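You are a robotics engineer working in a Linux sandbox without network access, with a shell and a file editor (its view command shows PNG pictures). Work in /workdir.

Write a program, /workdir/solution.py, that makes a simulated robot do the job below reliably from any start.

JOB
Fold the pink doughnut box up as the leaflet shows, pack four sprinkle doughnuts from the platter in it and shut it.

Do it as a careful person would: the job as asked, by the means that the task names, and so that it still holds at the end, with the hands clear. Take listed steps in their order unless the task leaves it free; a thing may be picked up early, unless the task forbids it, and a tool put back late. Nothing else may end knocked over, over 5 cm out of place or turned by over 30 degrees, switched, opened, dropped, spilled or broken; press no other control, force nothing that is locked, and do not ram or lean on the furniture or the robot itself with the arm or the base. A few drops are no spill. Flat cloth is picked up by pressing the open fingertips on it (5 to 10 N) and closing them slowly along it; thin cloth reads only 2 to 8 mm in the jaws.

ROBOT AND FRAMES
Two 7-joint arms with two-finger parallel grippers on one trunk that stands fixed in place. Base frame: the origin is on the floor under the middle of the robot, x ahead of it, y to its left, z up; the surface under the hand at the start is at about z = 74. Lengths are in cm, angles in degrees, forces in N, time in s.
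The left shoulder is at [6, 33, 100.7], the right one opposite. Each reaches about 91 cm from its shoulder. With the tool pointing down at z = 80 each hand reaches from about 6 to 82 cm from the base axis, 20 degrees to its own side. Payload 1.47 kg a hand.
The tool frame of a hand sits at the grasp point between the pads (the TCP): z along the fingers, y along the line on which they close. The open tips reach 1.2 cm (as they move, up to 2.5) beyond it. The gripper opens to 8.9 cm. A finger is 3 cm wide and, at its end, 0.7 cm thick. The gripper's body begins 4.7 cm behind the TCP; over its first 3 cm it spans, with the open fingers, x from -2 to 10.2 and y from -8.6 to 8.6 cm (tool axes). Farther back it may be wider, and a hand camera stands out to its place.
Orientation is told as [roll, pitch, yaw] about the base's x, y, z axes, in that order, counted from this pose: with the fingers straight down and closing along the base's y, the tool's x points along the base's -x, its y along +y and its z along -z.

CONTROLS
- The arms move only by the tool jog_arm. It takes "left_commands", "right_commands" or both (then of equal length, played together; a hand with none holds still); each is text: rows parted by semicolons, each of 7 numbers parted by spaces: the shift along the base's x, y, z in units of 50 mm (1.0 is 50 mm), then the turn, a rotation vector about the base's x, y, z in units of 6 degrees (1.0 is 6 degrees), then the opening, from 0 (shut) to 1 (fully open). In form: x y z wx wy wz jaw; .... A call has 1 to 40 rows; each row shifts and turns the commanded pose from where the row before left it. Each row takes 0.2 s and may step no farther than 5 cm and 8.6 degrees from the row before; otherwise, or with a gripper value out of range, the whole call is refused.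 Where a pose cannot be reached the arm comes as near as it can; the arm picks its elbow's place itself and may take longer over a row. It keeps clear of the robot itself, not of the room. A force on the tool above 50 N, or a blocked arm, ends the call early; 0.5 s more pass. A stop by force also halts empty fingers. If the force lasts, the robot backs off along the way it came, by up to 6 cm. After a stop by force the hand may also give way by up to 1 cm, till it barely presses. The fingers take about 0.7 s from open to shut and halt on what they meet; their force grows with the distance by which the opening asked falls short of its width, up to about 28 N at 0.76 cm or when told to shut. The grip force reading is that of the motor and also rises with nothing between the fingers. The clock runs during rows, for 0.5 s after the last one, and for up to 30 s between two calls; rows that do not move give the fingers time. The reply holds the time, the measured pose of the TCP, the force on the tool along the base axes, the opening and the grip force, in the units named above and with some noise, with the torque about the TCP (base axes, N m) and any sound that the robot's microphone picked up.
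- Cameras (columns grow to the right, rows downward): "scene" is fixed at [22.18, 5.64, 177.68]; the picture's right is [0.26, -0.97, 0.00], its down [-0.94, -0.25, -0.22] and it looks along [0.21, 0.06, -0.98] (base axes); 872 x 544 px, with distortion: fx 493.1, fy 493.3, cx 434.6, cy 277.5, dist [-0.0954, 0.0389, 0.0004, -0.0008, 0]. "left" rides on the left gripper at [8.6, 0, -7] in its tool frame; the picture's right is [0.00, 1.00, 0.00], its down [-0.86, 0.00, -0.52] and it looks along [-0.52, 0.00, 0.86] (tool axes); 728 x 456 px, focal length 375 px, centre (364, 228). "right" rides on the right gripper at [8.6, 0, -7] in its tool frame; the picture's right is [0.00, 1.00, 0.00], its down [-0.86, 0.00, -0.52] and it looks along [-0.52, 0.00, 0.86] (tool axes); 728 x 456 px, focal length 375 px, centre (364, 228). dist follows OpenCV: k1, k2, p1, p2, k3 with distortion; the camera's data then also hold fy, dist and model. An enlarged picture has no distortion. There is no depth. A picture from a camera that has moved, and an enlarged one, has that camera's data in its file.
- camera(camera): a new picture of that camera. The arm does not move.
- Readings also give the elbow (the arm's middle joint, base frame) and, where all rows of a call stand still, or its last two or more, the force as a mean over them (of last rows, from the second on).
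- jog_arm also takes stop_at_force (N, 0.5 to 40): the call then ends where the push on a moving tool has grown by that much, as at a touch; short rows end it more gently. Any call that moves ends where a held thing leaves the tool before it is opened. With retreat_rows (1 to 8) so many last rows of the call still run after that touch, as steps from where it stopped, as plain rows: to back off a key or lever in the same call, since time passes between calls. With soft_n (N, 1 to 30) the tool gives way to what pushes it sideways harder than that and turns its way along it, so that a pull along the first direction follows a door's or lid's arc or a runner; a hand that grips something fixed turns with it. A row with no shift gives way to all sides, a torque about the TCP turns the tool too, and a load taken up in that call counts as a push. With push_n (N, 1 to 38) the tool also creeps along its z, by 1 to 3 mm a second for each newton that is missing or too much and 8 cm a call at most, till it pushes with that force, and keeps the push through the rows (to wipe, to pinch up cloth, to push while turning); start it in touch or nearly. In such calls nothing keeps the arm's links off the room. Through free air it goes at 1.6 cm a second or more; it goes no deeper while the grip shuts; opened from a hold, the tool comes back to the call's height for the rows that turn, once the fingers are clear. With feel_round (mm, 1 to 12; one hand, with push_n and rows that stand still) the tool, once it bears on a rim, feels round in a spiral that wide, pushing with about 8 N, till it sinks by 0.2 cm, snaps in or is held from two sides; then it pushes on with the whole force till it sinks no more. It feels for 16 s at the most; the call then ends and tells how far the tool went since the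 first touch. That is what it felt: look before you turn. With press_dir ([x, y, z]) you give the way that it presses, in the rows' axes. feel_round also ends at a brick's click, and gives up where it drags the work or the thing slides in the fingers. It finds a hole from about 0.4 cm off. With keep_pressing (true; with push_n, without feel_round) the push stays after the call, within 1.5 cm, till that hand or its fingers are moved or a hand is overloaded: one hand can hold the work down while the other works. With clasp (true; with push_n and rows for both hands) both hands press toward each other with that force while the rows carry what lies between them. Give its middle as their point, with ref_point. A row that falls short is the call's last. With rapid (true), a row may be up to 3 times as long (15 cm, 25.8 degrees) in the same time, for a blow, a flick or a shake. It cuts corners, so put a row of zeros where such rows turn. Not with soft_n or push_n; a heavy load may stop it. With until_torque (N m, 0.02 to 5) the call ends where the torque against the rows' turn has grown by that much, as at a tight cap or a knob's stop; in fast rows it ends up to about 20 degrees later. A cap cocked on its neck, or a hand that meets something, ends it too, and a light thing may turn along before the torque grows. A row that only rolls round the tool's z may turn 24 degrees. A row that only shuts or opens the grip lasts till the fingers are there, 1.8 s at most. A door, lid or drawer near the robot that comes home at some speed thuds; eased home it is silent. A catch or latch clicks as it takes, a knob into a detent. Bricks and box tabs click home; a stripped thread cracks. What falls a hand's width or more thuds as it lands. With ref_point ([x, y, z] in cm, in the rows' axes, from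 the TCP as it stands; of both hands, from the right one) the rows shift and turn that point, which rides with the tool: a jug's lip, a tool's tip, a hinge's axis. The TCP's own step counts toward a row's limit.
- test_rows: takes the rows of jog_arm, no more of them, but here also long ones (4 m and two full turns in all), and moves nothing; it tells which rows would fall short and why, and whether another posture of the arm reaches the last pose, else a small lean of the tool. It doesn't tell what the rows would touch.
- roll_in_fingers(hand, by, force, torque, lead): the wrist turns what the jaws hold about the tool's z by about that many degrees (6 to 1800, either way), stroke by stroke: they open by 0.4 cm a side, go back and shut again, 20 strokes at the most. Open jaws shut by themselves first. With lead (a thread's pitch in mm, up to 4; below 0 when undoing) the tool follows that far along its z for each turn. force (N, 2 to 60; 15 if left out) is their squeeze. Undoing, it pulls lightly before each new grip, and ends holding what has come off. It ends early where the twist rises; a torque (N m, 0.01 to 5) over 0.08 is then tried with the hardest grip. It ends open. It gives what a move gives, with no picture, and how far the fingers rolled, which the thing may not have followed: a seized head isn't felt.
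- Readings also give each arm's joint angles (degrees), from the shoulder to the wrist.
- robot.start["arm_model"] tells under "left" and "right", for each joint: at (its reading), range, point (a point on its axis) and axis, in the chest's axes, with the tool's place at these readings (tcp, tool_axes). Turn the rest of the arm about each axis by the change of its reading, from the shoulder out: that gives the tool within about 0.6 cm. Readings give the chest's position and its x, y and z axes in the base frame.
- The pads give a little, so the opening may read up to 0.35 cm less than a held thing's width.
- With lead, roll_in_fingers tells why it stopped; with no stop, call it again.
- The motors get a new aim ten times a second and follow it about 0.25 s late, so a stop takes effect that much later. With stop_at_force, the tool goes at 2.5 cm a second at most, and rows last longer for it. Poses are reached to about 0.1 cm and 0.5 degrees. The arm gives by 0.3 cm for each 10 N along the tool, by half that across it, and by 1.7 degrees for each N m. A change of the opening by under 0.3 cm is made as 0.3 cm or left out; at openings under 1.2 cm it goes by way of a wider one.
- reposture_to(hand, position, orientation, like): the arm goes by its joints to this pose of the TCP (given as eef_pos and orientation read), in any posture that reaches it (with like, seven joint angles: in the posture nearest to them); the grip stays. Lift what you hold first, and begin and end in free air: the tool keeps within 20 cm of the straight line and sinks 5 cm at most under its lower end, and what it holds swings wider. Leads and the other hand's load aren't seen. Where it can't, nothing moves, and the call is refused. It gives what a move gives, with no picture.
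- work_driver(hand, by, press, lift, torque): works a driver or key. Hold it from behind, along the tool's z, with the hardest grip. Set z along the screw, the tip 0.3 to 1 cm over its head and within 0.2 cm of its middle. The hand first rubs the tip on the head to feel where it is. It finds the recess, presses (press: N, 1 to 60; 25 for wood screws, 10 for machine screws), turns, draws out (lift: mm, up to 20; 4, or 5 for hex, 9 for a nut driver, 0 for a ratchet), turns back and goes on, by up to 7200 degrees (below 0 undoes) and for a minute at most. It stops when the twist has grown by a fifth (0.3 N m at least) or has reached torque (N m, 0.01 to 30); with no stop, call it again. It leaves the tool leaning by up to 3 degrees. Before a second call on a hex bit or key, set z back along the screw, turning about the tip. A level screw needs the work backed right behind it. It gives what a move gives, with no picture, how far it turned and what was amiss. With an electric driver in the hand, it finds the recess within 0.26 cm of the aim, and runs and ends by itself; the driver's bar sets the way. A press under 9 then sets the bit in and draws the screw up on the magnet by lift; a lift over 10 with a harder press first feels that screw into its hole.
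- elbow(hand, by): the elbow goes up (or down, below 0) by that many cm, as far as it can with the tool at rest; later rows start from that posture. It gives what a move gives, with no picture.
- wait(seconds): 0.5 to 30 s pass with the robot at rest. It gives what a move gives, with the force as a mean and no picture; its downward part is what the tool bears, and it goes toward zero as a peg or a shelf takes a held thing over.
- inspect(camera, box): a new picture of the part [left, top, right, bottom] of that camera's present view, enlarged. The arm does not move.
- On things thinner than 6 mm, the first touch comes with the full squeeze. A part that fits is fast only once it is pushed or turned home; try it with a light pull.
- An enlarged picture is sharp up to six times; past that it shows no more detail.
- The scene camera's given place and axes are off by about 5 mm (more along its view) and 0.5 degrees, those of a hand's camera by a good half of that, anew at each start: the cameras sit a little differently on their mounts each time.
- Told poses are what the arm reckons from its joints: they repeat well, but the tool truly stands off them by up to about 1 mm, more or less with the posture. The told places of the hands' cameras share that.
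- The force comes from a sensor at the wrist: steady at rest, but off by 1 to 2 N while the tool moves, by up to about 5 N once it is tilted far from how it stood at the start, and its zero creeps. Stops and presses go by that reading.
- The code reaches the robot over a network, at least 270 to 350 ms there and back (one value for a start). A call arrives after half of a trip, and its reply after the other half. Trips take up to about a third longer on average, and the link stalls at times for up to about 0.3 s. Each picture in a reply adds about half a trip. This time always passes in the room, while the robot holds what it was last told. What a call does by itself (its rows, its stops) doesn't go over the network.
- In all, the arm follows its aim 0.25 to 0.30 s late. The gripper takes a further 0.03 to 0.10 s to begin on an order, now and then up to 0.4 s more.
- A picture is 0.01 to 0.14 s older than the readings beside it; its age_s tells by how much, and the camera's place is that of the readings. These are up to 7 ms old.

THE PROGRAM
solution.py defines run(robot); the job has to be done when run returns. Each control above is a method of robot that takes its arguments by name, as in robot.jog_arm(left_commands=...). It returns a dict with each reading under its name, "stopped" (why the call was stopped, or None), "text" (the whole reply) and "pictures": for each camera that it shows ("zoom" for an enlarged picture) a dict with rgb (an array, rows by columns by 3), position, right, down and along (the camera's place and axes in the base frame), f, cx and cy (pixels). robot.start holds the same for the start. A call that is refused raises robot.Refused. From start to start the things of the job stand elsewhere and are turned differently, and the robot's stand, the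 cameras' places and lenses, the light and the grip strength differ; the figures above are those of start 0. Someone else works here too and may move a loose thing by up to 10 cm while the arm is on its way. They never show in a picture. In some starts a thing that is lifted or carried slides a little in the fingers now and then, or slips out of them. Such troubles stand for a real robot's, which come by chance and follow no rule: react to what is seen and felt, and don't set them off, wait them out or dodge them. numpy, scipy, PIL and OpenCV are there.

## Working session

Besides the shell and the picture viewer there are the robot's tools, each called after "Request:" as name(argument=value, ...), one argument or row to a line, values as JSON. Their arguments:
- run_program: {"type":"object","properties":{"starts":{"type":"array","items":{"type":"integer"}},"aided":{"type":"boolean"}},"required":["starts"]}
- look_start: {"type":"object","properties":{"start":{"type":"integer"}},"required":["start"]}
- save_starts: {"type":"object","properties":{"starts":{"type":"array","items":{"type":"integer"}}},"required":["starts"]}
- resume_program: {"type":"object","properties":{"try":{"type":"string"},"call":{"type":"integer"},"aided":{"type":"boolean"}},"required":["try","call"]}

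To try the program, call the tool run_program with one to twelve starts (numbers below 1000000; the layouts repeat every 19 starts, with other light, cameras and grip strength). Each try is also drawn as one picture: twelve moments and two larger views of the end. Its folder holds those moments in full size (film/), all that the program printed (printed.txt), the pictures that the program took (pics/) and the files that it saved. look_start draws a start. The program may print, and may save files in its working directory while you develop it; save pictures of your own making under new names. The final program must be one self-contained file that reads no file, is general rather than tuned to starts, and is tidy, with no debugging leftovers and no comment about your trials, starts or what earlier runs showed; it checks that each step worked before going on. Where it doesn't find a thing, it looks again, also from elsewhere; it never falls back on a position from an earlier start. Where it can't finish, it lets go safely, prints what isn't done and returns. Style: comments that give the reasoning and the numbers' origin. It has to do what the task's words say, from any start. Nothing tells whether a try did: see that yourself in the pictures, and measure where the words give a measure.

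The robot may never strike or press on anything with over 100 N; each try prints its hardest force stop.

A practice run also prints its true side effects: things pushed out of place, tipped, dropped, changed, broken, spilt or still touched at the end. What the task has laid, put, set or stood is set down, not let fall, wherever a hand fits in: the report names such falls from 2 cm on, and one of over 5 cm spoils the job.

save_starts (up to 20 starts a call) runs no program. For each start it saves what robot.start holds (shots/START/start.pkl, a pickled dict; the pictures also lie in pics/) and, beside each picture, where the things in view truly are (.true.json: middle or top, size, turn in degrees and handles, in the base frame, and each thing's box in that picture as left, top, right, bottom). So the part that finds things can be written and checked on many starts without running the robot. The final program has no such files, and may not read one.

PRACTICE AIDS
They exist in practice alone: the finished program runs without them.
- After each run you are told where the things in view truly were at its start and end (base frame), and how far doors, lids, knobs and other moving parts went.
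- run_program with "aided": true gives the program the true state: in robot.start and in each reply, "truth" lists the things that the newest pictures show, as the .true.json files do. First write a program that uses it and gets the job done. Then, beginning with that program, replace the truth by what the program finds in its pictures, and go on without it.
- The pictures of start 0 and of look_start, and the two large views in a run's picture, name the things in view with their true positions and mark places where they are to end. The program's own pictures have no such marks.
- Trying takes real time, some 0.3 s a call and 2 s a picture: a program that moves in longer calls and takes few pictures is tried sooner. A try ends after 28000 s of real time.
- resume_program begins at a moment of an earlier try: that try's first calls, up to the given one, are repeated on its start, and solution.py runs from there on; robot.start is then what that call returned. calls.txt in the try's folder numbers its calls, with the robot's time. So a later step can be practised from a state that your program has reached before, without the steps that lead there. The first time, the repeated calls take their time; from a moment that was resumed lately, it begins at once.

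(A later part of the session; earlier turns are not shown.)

View /workdir/v/t.png

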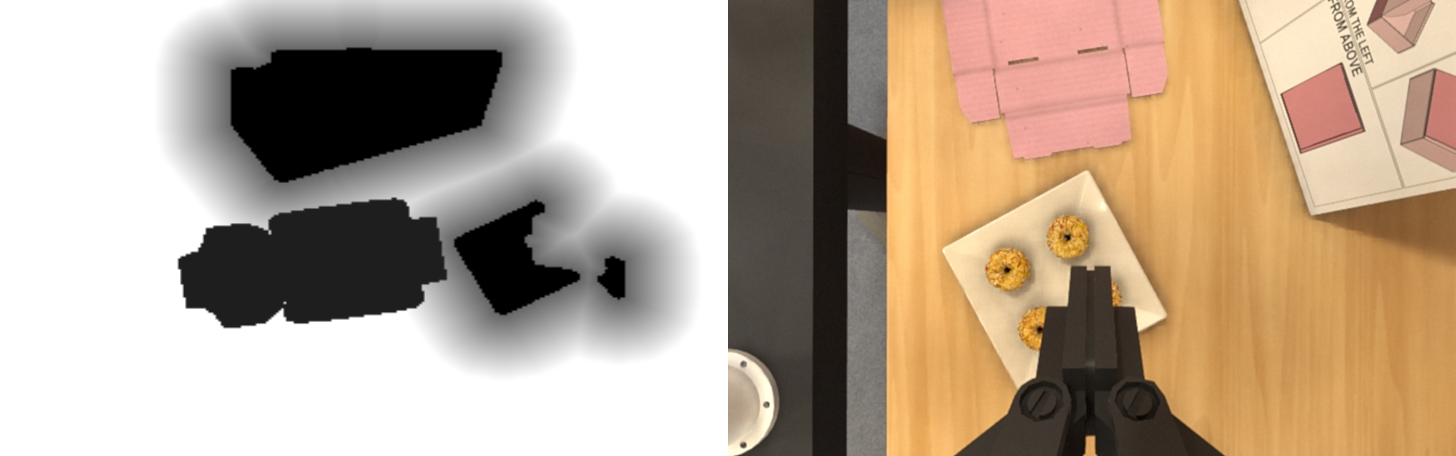

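```bash
cd /workdir && ls prog exp src && cat prog/a_head.py prog/b_arms.py
```

```text
exp:
common.py
e1.py
e10.py
e11.py
e12.py
e13.py
e14.py
e15.py
e16.py
e17.py
e18.py
e19.py
e2.py
e20.py
e21.py
e22.py
e23.py
e24.py
e25.py
e26.py
e27.py
e3.py
e4.py
e5.py
e6.py
e7.py
e8.py
e9.py
ik.py
p1.py
p2.py
p3.py
pcommon.py

prog:
a_head.py
b_arms.py
c_model.py
d_vision.py

src:
a_base.py
b_kin.py
"""Fold the pink doughnut box, pack four doughnuts into it and shut it.

The blank lies on the table and is first slid to a place that both arms reach.  One hand then
holds it down while the other bends each flap with its shut fingers, in the leaflet's order.
Card springs back, so flaps are bent far beyond where they are to stay.  Between the steps both
hand cameras look straight down, and a jointed model of the box is fitted to the edges of its pink
faces: that gives the box's place and every flap's angle, and so tells whether a step worked.

Lengths are in cm, angles in degrees, forces in N.  The box's own frame has its origin on the table
under the middle of its floor, v toward the lid, u to the right of v (away from the robot), z up.
"""
from collections import namedtuple

import cv2
import numpy as np
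from scipy.spatial.transform import Rotation

TABLE = 74.0
UP = np.array([0.0, 0.0, 1.0])
HANDS = ("left", "right")


class Snag(Exception):
    """Something did not go as planned; the step is begun again from a fresh look."""


def rot(axis, degrees):
    axis = np.eye(3)["xyz".index(axis)] if isinstance(axis, str) else np.asarray(axis, float)
    return Rotation.from_rotvec(axis / np.linalg.norm(axis) * degrees, degrees=True).as_matrix()


def cos_sin(degrees):
    return np.cos(np.radians(degrees)), np.sin(np.radians(degrees))


def ramp(value, start, end):
    """0 up to start, 1 from end on, and straight in between."""
    return float(np.clip((value - start) / (end - start), 0, 1))


# ----------------------------------------------------------------------------------- the arms

DOWN = np.diag([-1.0, 1.0, -1.0])      # the tool's axes at orientation [0, 0, 0]
FULL_OPENING = 8.88
TIP = np.array([0, 0, 2.44])           # the end of the shut fingers, in the tool's frame
PAD = 0.62                             # a pad's thickness; it is 3 cm wide
CAMERA = np.array([8.6, 0, -7.0])
CAMERA_TILT = 31                       # the angle between the camera's view and the fingers
# Corners of the shut pads and of the bars behind them, counted from the tip.
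FINGERS = np.array([(a * x, b * y, z) for a in (-1, 1) for b in (-1, 1)
                    for x, y, z in ((1.5, PAD, -0.24), (1.5, PAD, -3.44), (0.8, 1.27, -0.94), (0.8, 1.27, -3.44))])
SHOULDER = {"left": np.array([6, 33, 100.7]), "right": np.array([6, -33, 100.7])}
# Each hand's yaw is counted in one full turn from here, which keeps its last joint off its ends.
YAW_FROM = {"left": -35.0, "right": -305.0}
# How the arm yields to a push, fitted to its readings: N cm per radian in each joint, and on top
# of that cm per N in all directions.
JOINT_STIFFNESS = np.array([9, 12, 10, 8, 5, 8, 3]) * 1e4
TOOL_GIVE = 0.023

# One point of a hand's way.  What is None stays as it is; step is the most cm per 0.2 s row.
Aim = namedtuple("Aim", "position axes opening step", defaults=(None, None, None, None))
PAUSE = [Aim()]


def tool(yaw, lean_u=0, lean_v=0):
    """Fingers down, turned by yaw (0: camera toward the robot), the wrist leaning toward +u, +v."""
    return rot("x", -lean_v) @ rot("y", lean_u) @ rot("z", yaw) @ DOWN


def tip_at(opening):
    """The middle between the fingertips, which swing on links of 5.5 cm as they open."""
    return np.array([0, 0, np.sqrt(5.5 ** 2 - (opening / 2 - 0.893) ** 2) - 2.987])


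def lowest_corner(axes):
    """The point of the shut tip that meets a level surface first."""
    return TIP - np.array([1.35, PAD, 0]) * np.clip(axes[2] / 0.05, -1, 1)


def overreach(hand, tips, axes):
    """By how many cm the wrist would be too far from its shoulder, or too near, for these tips.

    The wrist lies 27 cm behind the tip and 7.6 cm off the tool's axis.  The arm is straight with
    it 65 cm from the shoulder and fully folded at 16; some cm are kept from both."""
    wrist = tips - 27 * axes[:, 2] - SHOULDER[hand]
    along = wrist @ axes[:, 2]
    span = np.hypot(np.sqrt((wrist ** 2).sum(-1) - along ** 2) - 7.6, along)
    return np.maximum(0, np.maximum(span - 62, 21 - span))


def eased(hand, tips, axes, most):
    """The axes, leant toward or away from the shoulder as little as brings all tips within reach."""
    pivot = np.cross(UP, np.mean(tips, 0) - SHOULDER[hand])
    leant = [rot(pivot, lean) @ axes for lean in sorted(range(-most, most + 1, 2), key=abs)]
    return min(leant, key=lambda option: overreach(hand, tips, option).max())


def split_turn(hand, axes):
    """The tool's lean (a level rotation vector) and its yaw; ways are straight in these three."""
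    pivot = np.cross(axes[:, 2], UP)
    lean = pivot / (np.linalg.norm(pivot) + 1e-12) * np.degrees(np.arccos(np.clip(-axes[2, 2], -1, 1)))
    level = Rotation.from_rotvec(-lean, degrees=True).as_matrix() @ axes @ DOWN
    yaw = np.degrees(np.arctan2(level[1, 0], level[0, 0]))
    return np.array([lean[0], lean[1], (yaw - YAW_FROM[hand]) % 360 + YAW_FROM[hand]])


def join_turn(turn):
    return Rotation.from_rotvec([turn[0], turn[1], 0], degrees=True).as_matrix() @ tool(turn[2])


class Arms:
    """Turns ways of absolute poses into the robot's relative rows, and keeps its readings."""

    def __init__(self, robot):
        self.robot, self.reply = robot, robot.start
        self.opening = {hand: robot.start[hand + "_gripper_width"] for hand in HANDS}
        self.aim = {hand: self.pose(hand) for hand in HANDS}

    def pose(self, hand):
        turn = Rotation.from_euler("xyz", self.reply[hand + "_orientation"], degrees=True)
        return np.array(self.reply[hand + "_eef_pos"], float), turn.as_matrix() @ DOWN

    def point(self, hand, on_tool=TIP):
        position, axes = self.pose(hand)
        return position + axes @ on_tool

    def force(self, hand):
        return np.array(self.reply[hand + "_contact_force"], float)

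    def give(self, hand, on_tool):
        """How far the aim must lie beyond this point of the tool for each N that it is to exert."""
        model, start = self.robot.start["arm_model"][hand], self.robot.start
        R, t = np.transpose(start["chest axes"]), np.array(start["chest position"], float)
        point, slopes = self.point(hand, on_tool), []
        for at, now, pivot, axis in zip(model["at"], self.reply[hand + "_joint angles"], model["point"], model["axis"]):
            slopes.append(np.cross(R @ axis, point - (R @ pivot + t)))
            Q = rot(axis, now - at)
            R, t = R @ Q, t + R @ (pivot - Q @ pivot)
        slopes = np.transpose(slopes)
        return slopes / JOINT_STIFFNESS @ slopes.T + TOOL_GIVE * np.eye(3)

    def rows(self, hand, way, step):
        """The way in rows of (position, axes, opening), none turning by more than 8 degrees."""
        (position, axes), opening, rows = self.aim[hand], self.opening[hand], []
        for aim in way:
            goal = position if aim.position is None else np.asarray(aim.position, float)
            first, last = (split_turn(hand, a) for a in (axes, axes if aim.axes is None else aim.axes))
            opening = opening if aim.opening is None else aim.opening
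            turn = np.linalg.norm(last - first) + 0.3 * np.linalg.norm((last - first)[:2])
            count = int(max(np.linalg.norm(goal - position) / (aim.step or step), turn / 8) - 1e-6) + 1
            rows += [(position + (goal - position) * k, join_turn(first + (last - first) * k), opening)
                     for k in np.arange(1, count + 1) / count]
            position, axes = rows[-1][:2]
        return rows

    def move(self, ways, step=3.0, **options):
        """Lead the hands along their ways, together.  Returns whether the call stopped at a touch
        that was asked for; any other stop is a Snag."""
        rows = {hand: self.rows(hand, way, step) for hand, way in ways.items()}
        count = max(map(len, rows.values()))
        for first in range(0, count, 40):
            commands = {}
            for hand, own in rows.items():
                lines = []
                for position, axes, opening in (own + own[-1:] * count)[first:min(first + 40, count)]:
                    turn = Rotation.from_matrix(axes @ self.aim[hand][1].T).as_rotvec(degrees=True)
                    numbers = (*(position - self.aim[hand][0]) / 5, *turn / 6, min(1, opening / FULL_OPENING))
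                    lines.append(" ".join("%.5f" % n for n in numbers))
                    self.aim[hand], self.opening[hand] = (position, axes), opening
                commands[hand + "_commands"] = ";".join(lines)
            try:
                self.reply = self.robot.jog_arm(**commands, **options)
            except self.robot.Refused as refusal:
                self.settle(rows)
                raise Snag(str(refusal)) from None
            stopped, short = self.reply["stopped"], "out of reach" in self.reply["text"]
            if stopped or short or "push_n" in options:
                self.settle(HANDS if stopped else rows)
            if stopped and "stop_at_force" in options and "changed" in str(stopped):
                return True
            if stopped or short:
                raise Snag(stopped or next(line for line in self.reply["text"].split("\n") if "out of reach" in line))
        return False

    def settle(self, hands):
        """After a stop the robot goes on from where the hands are, not from where they were sent."""
        for hand in hands:
            self.aim[hand] = self.pose(hand)

    def touch(self, hand, goal, force):
        """Creep toward the goal till the tool meets something; returns whether it did."""
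        return self.move({hand: [goal]}, step=0.25, stop_at_force=force)

    def rise(self, hands, height):
        """Lift the tips straight up to this height above the table; gently, as they may be pressing."""
        ways = {}
        for hand in hands:
            position, below = self.pose(hand)[0], TABLE + height - self.point(hand)[2]
            if below > 0.5:
                ways[hand] = [Aim(position + 0.2 * UP, step=0.6), Aim(position + below * UP)]
        if ways:
            self.move(ways)

    def take_posture(self, hand, aim):
        """Go to the aim with the elbow up and the last joint in the middle of what the job needs."""
        orientation = Rotation.from_matrix(aim.axes @ DOWN).as_euler("xyz", degrees=True)
        try:
            self.reply = self.robot.reposture_to(hand=hand, position=aim.position.tolist(),
                                                 orientation=orientation.tolist(), like=[0, -5, 0, 100, 0, 75, -90])
        except self.robot.Refused as refusal:
            raise Snag(str(refusal)) from None
        self.settle([hand])
```

```bash
cd /workdir && cat prog/c_model.py prog/d_vision.py
```

```text
# ------------------------------------------------------------------------------------ the box

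# The blank's measures, taken from pictures of it lying flat.  Creases lie at half the thickness.
CARD = 0.31
SIDE_U, SIDE_EDGE = 7.65, 12.77
EAR_V, EAR_END = 7.82, 13.78
WALL_V, WALL = 8.15, 5.11              # the front and back walls' creases, and their height
WALL_TOP, INNER_EDGE = 0.66, 18.95
LID_U, LID_LENGTH = 7.28, 15.3
WING_EDGE, TUCK = 11.52, 4.35
LID_V = WALL_V + WALL
TUCK_V = LID_V + LID_LENGTH
SIDES = {1: "far", -1: "near"}         # by the sign of u


def blank_panels():
    """name: (the panel that it hangs on, its convex outline, which begins with its crease)."""
    def across(v0, u0, v1, u1):
        return [(-u0, v0), (u0, v0), (u1, v1), (-u1, v1)]
    inner = LID_V + WALL_TOP
    panels = {
        "floor": (None, across(-WALL_V, SIDE_U, WALL_V, SIDE_U)),
        "front wall": ("floor", across(-WALL_V, 7.83, -LID_V, 7.83)),
        "wall top": ("front wall", across(-LID_V, 7.83, -inner, 7.83)),
        "inner wall": ("wall top", across(-inner, 7.4, -INNER_EDGE, 7.1)),
        "back wall": ("floor", across(WALL_V, SIDE_U, LID_V, SIDE_U)),
        "lid": ("back wall", across(LID_V, LID_U, TUCK_V, LID_U)),
        "tuck": ("lid", across(TUCK_V, 6.7, TUCK_V + TUCK, 5.55)),
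    }
    side = [(SIDE_U, EAR_V), (SIDE_U, -EAR_V), (SIDE_EDGE, -EAR_V), (SIDE_EDGE, EAR_V)]
    ear = [(7.98, EAR_V), (12.58, EAR_V), (12.58, 11.7), (11.5, EAR_END), (7.98, EAR_END)]
    wing = [(LID_U, 28.0), (LID_U, 13.95), (8.1, 14.1), (9.0, 14.7), (9.9, 15.7), (10.8, 17.1),
            (WING_EDGE, 18.7), (WING_EDGE, 26.3)]
    for su, at in SIDES.items():
        panels[at + " side"] = ("floor", np.multiply(side, (su, 1)))
        panels[at + " back ear"] = (at + " side", np.multiply(ear, (su, 1)))
        panels[at + " front ear"] = (at + " side", np.multiply(ear, (su, -1)))
        panels[at + " wing"] = ("lid", np.multiply(wing, (su, 1)))
    return {name: (parent, np.array(outline, float)) for name, (parent, outline) in panels.items()}


class Panel:
    """One flat piece of the blank as a convex slab, in the coordinates of the flat blank."""

    def __init__(self, name, panels):
        self.parent, outline = panels[name]
        self.corners = np.c_[outline, np.full(len(outline), CARD / 2)]
        steps = np.roll(self.corners, -1, 0) - self.corners
        lengths = np.linalg.norm(steps, axis=1)
        along = steps / lengths[:, None]
        sense = np.sign(np.cross(along[0], along[1])[2])
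        self.axis = sense * along[0]                    # a positive turn about it folds upward
        outward = sense * np.cross(along, UP)
        self.normals = np.vstack([UP, -UP, outward])
        self.offsets = np.r_[CARD, 0, (outward * self.corners).sum(1)]
        # Faces and creases are pink; a cut edge shows the board's white and black flutes.
        creases = [outline[0]] + [o[0] for parent, o in panels.values() if parent == name]
        creased = (np.abs(outward[:, :2] @ np.transpose(creases) - self.offsets[2:, None]) < 0.01).any(1)
        self.pink = np.r_[True, True, creased & (np.arange(len(outline)) == 0 if len(creases) == 1 else True)]
        # Points every 0.5 cm along the rims of both faces, for finding edges in pictures.
        rim = [(corner + t * d + dz * UP, d) for corner, d, length in zip(self.corners, along, lengths)
               for t in np.linspace(0.3, length - 0.3, max(1, int(length / 0.5))) for dz in (-CARD / 2, CARD / 2)]
        self.rim, self.rim_along = np.array(rim).transpose(1, 0, 2)


PANELS = {name: Panel(name, blank_panels()) for name in blank_panels()}
RIM_PANEL = np.concatenate([np.full(len(p.rim), i) for i, p in enumerate(PANELS.values())])


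class Carton:
    """Where the box is (x, y, yaw) and how far each crease is bent."""

    def __init__(self, place, bends=None):
        self.place = np.array(place, float)
        self.bends = {name: 0.0 for name in PANELS} | dict(bends or {})
        self.origin, self.axes = np.array([*self.place[:2], TABLE]), rot("z", self.place[2])

    def bent(self, bends):
        return Carton(self.place, self.bends | bends)

    def moved(self, place):
        return Carton(place, self.bends)

    def to_base(self, points):
        return self.origin + np.asarray(points, float) @ self.axes.T

    def to_box(self, points):
        return (np.asarray(points, float) - self.origin) @ self.axes

    def frames(self):
        """For each panel (R, t): its point p of the flat blank is now at R p + t."""
        frames = {None: (self.axes, self.origin)}
        for name, panel in PANELS.items():
            R, t = frames[panel.parent]
            Q = rot(panel.axis, self.bends[name])
            frames[name] = (R @ Q, t + R @ (panel.corners[0] - Q @ panel.corners[0]))
        del frames[None]
        return frames

    def rim(self):
        return np.vstack([PANELS[name].rim @ R.T + t for name, (R, t) in self.frames().items()])

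    def rim_along(self):
        return np.vstack([PANELS[name].rim_along @ R.T for name, (R, _) in self.frames().items()])

    def cast(self, eye, rays):
        """How far each ray gets before it meets the box, and whether it meets pink there."""
        depth, pink = np.full(len(rays), np.inf), np.zeros(len(rays), bool)
        for name, (R, t) in self.frames().items():
            panel = PANELS[name]
            slope = rays @ (R @ panel.normals.T) + 1e-12
            reach = (panel.offsets - panel.normals @ (R.T @ (eye - t))) / slope
            entering = np.where(slope < 0, reach, -np.inf)
            enter, leave = entering.max(1), np.where(slope > 0, reach, np.inf).min(1)
            first = (enter < leave) & (enter > 0) & (enter < depth)
            depth[first], pink[first] = enter[first], panel.pink[entering[first].argmax(1)]
        return depth, pink


# ------------------------------------------------------------------------------------- seeing

def disc(radius):
    size = 2 * int(round(radius)) + 1
    return cv2.getStructuringElement(cv2.MORPH_ELLIPSE, (size, size))


def sample(image, pixels):
    """The image's values at these pixel positions; NaN outside it."""
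    flat = np.asarray(pixels, np.float32).reshape(-1, pixels.shape[-2], 2)
    return cv2.remap(image, flat[..., 0], flat[..., 1], cv2.INTER_LINEAR, borderValue=np.nan).reshape(pixels.shape[:-1])


class View:
    """A hand camera's picture, with its colours told apart."""

    def __init__(self, hand, picture):
        self.hand = hand
        self.told = (np.array(picture["position"], float),
                     Rotation.from_matrix(np.transpose([picture[k] for k in ("right", "down", "along")])).as_matrix())
        self.f, self.centre = picture["f"], np.array([picture["cx"], picture["cy"]]) - 0.5
        self.mount(np.zeros(6))
        # Two shares of the brightness that shadows hardly change.  Against the wooden table, pink
        # card has 0.13 more magenta and white things have 0.12 less yellow, whatever the light's
        # cast; so both are counted from the wood in this very picture.  The 30 calms dark pixels.
        self.rgb = cv2.GaussianBlur(picture["rgb"].astype(np.float32), (0, 0), 0.7)
        r, g, b = self.rgb.transpose(2, 0, 1)
        total = r + g + b + 30
        magenta, yellow = (r + b - 2 * g) / total, (r - b) / total
        wood = (yellow > 0.19) & (magenta < 0.06)
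        usual = (np.median(magenta[wood]), np.median(yellow[wood])) if wood.sum() > 3000 else (-0.01, 0.24)
        self.pink = (magenta - np.float32(usual[0])) / np.float32(0.13)
        self.yellow = (yellow - np.float32(usual[1])) / np.float32(0.12) + 1
        # Wide black patches are fingers: what lies behind them is not known.
        black = ((total < 190) & (self.pink < 0.5)).astype(np.uint8)
        self.hidden = cv2.dilate(cv2.morphologyEx(black, cv2.MORPH_OPEN, disc(6)), disc(4)) > 0
        self.pink[self.hidden] = self.yellow[self.hidden] = np.nan

    def mount(self, error):
        """Apply the camera's mounting error: a shift and a turn, both in its own axes."""
        position, axes = self.told
        self.eye = position + axes @ error[:3]
        self.axes = axes @ Rotation.from_rotvec(error[3:], degrees=True).as_matrix()
        return self

    def project(self, points):
        local = (points - self.eye) @ self.axes
        return self.centre + self.f * local[..., :2] / np.maximum(local[..., 2:], 0.1)

    def rays(self, pixels):
        rays = np.c_[(pixels - self.centre) / self.f, np.ones(len(pixels))] @ self.axes.T
        return rays / np.linalg.norm(rays, axis=1, keepdims=True)

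    def pink_edges(self, carton, among=None):
        """Rim points at which this view should show pink ending: their numbers, their pixels
        and the picture's direction from pink to not pink."""
        points, along = carton.rim(), carton.rim_along()
        pixels = self.project(points)
        ids = np.flatnonzero(np.isfinite(sample(self.pink, pixels)) & (True if among is None else among))
        points, pixels = points[ids], pixels[ids]
        across = (self.project(points + 0.05 * along[ids]) - pixels)[:, ::-1] * (1, -1)
        across /= np.linalg.norm(across, axis=1, keepdims=True) + 1e-9
        probes = np.vstack([pixels + k * across for k in (-2.5, -0.4, 0.4, 2.5)])
        depth, pink = (a.reshape(4, -1) for a in carton.cast(self.eye, self.rays(probes)))
        sense = pink[0].astype(int) + pink[1] - pink[2] - pink[3]
        keep = (np.abs(sense) == 2) & (depth[1:3].min(0) > np.linalg.norm(points - self.eye, axis=1) - 0.5)
        return ids[keep], pixels[keep], across[keep] * np.sign(sense[keep])[:, None]

    def edge_offsets(self, pixels, across, reach):
        """How many pixels from each expected edge the nearest real one lies (inf: none within
        reach, NaN: hidden)."""
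        steps = np.arange(-reach - 1, reach + 1.01, 0.5)
        level = sample(self.pink, pixels[:, None] + steps[:, None] * across[:, None]) - 0.5
        before, after = level[:, :-1], level[:, 1:]
        falls = (before > 0) & (after <= 0)
        offsets = np.where(falls, steps[:-1] + 0.5 * before / np.where(falls, before - after, 1), np.inf)
        nearest = offsets[np.arange(len(offsets)), np.abs(offsets).argmin(1)]
        return np.where(np.isnan(level[:, np.abs(steps) <= 2]).any(1), np.nan, nearest)


def fit_edges(build, guess, spread, reaches):
    """Robust least squares that lays the model's pink edges on those of the pictures.

    build(x) gives the carton and its views for the parameters x; spread says how far each of
    them may be off the guess.  Each round searches less far (reaches, in pixels)."""
    x, spread = np.array(guess, float), np.asarray(spread, float)
    for reach in reaches:
        carton, views = build(x)
        marks = []
        for view in views:
            ids, pixels, across = view.pink_edges(carton)
            offsets = view.edge_offsets(pixels, across, reach) if len(ids) else np.zeros(0)
            found = np.isfinite(offsets)
            marks.append((ids[found], across[found], (pixels * across).sum(1)[found] + offsets[found]))

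        def misses(x):
            carton, views = build(x)
            rim = carton.rim()
            return np.concatenate([(view.project(rim[ids]) * across).sum(1) - seen
                                   for view, (ids, across, seen) in zip(views, marks)])
        miss = misses(x)
        slopes = np.transpose([(misses(x + 0.01 * unit) - miss) / 0.01 for unit in np.eye(len(x))])
        step = np.zeros(len(x))
        for _ in range(6):
            weighed = slopes.T / (1 + ((miss + slopes @ step) / (0.25 * reach)) ** 2)
            step = -np.linalg.solve(weighed @ slopes + np.diag(spread ** -2), weighed @ miss + (x - guess) / spread ** 2)
        x += step
    return x


def fit_carton(views, carton, loose=(), reaches=(20, 12, 6, 3, 3)):
    """The carton's place, and the angles of the loose creases, from a near guess."""
    def build(x):
        return Carton(x[:3], carton.bends | dict(zip(loose, x[3:]))), views
    guess = np.r_[carton.place, [carton.bends[name] for name in loose]]
    return build(fit_edges(build, guess, [2, 2, 5] + [5] * len(loose), reaches))[0]


def agreement(views, carton, names=PANELS):
    """The share of these panels' expected edges that the pictures show within 2 pixels."""
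    among = np.isin(RIM_PANEL, [list(PANELS).index(name) for name in names])
    hits = total = 0
    for view in views:
        ids, pixels, across = view.pink_edges(carton, among)
        if len(ids):
            offsets = view.edge_offsets(pixels, across, 2)
            hits, total = hits + (np.abs(offsets) < 2).sum(), total + (~np.isnan(offsets)).sum()
    return hits / (total + 2)


def fit_mounts(views, carton):
    """Each hand camera's mounting error, from views of the resting blank from several sides.

    The error turns with the hand while the blank stays, which tells the two apart.  The spreads
    are those that the cameras are said to have."""
    def build(x):
        errors = dict(zip(HANDS, x[3:].reshape(2, 6)))
        return carton.moved(x[:3]), [view.mount(errors[view.hand]) for view in views]
    x = fit_edges(build, np.r_[carton.place, np.zeros(12)], [2, 2, 5] + [0.3] * 12, (16, 10, 5, 3, 3))
    return build(x)[0], dict(zip(HANDS, x[3:].reshape(2, 6)))


class Plan:
    """A patch of the table seen from straight above: rows run along x, columns along y."""

    def __init__(self, corner, size, cell):
        self.corner, self.cell = np.array(corner, float), cell
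        self.shape = tuple(int(length / cell) for length in size)
        self.points = self.corner + cell * np.indices(self.shape).transpose(1, 2, 0)

    def cells(self, points):
        """Where points of the base frame lie in a layer, as OpenCV's (column, row)."""
        return ((points[..., :2] - self.corner) / self.cell)[..., ::-1]

    def layer(self, view, image, height):
        """The view's image laid onto the level plane at this height above the table."""
        return sample(image, view.project(np.dstack([self.points, np.full(self.shape, TABLE + height)])))


WORKTOP = Plan((0, -60), (105, 145), 0.5)


def footprint(plan, carton):
    """The cells that the box covers."""
    cover = np.zeros(plan.shape, np.uint8)
    for name, (R, t) in carton.frames().items():
        corners = np.round(plan.cells(PANELS[name].corners @ R.T + t) * 16).astype(np.int32)
        cv2.fillConvexPoly(cover, corners, 1, shift=4)
    return cover


def search_carton(views, bends, yaws):
    """The place at which the box's footprint best covers pink, with no pink round it."""
    layers = np.array([WORKTOP.layer(view, view.pink, CARD) for view in views])
    pink = np.nansum(2 * layers.clip(0, 1) - 1, 0) / np.maximum(1, np.isfinite(layers).sum(0))
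    around = Plan((-37, -37), (74.5, 74.5), WORKTOP.cell)
    half = around.shape[0] // 2
    pink = np.pad(pink.astype(np.float32), half)
    best = (-np.inf, None)
    for yaw in yaws:
        cover = footprint(around, Carton((0, 0, yaw), bends))
        template = 2.0 * cover - cv2.dilate(cover, disc(5))
        _, score, _, (column, row) = cv2.minMaxLoc(cv2.matchTemplate(pink, template.astype(np.float32), cv2.TM_CCORR))
        best = max(best, (score, (*WORKTOP.points[min(row, WORKTOP.shape[0] - 1), min(column, WORKTOP.shape[1] - 1)], yaw)))
    return Carton(best[1], bends)


class Room:
    """What the survey shows of the table: its near edge and the distance to all that stands on it."""

    def __init__(self, views, carton):
        layers = np.array([WORKTOP.layer(view, np.maximum(view.yellow, view.pink), 0) for view in views])
        seen = np.isfinite(layers).any(0)
        own = cv2.dilate(footprint(WORKTOP, carton), disc(1)) > 0
        # Bare wood in every view that shows the spot.  Opening and closing drop specks and the
        # box's own cut edges; doughnuts and the leaflet's pink drawings are islands apart.
        free = ((seen & ~(layers < 0.5).any(0)) | own).astype(np.uint8)
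        free = cv2.morphologyEx(free | (self.near_box(carton, views) & seen), cv2.MORPH_OPEN, disc(2))
        labels = cv2.connectedComponents(free)[1]
        free = labels == np.bincount(labels[own]).argmax()
        x = WORKTOP.points[:, 0, 0]
        first = free.argmax(0)
        ends = free.any(0) & seen[np.maximum(first - 2, 0), np.arange(len(first))]
        self.edge = float(np.median(x[first[ends]])) if ends.any() else float(x[first[free.any(0)]].min())
        blocked = cv2.morphologyEx((seen & ~free & (x[:, None] > self.edge + 2)).astype(np.uint8), cv2.MORPH_OPEN, disc(2))
        self.distance = WORKTOP.cell * (cv2.distanceTransform(1 - blocked, cv2.DIST_L2, 5)
                                        - cv2.distanceTransform(blocked, cv2.DIST_L2, 5))

    @staticmethod
    def near_box(carton, views):
        """The cells that the box's raised flaps hide from any of the views."""
        cover = np.zeros(WORKTOP.shape, np.uint8)
        rim = carton.rim()
        rim = rim[rim[:, 2] > TABLE + 1]
        for view in views:
            shadow = view.eye + (rim - view.eye) * ((view.eye[2] - TABLE) / (view.eye[2] - rim[:, 2:]))
            for column, row in np.round(WORKTOP.cells(shadow)).astype(int):
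                cv2.circle(cover, (int(column), int(row)), 1, 1, -1)
        return cover

    def clearance(self, points):
        cells = np.round(WORKTOP.cells(points)).astype(int)
        return self.distance[cells[..., 1].clip(0, WORKTOP.shape[0] - 1), cells[..., 0].clip(0, WORKTOP.shape[1] - 1)]


DOUGHNUT_RADIUS, DOUGHNUT_HEIGHT = 2.42, 2.3


def find_doughnuts(view, foot):
    """The middles (x, y) of the doughnuts in a view, taking them to stand this high above the table.

    They are as yellow as the table, but their sprinkles make them far more speckled than wood."""
    plan = Plan(view.eye[:2] - 40, (80, 80), 0.125)
    grey = np.log(view.rgb.sum(2) + 30)
    speckle = np.abs(grey - cv2.medianBlur(grey, 5)) if view.eye[2] > TABLE + 38 else np.abs(grey - cv2.blur(grey, (9, 9)))
    yellow = (view.yellow > 0.6) & (view.pink < 1.5)
    layer = np.nan_to_num(plan.layer(view, (cv2.erode(yellow.astype(np.uint8), disc(1)) * np.minimum(speckle, 0.12)).astype(np.float32), foot + 1.8))
    kernel = disc(1.9 / plan.cell).astype(np.float32)
    score = cv2.filter2D(layer, -1, kernel / kernel.sum())
    found = []
    for _ in range(8):
        _, top, _, (column, row) = cv2.minMaxLoc(score)
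        found.append((plan.points[row, column], top))
        cv2.circle(score, (column, row), int(4.2 / plan.cell), 0, -1)
    return found
```

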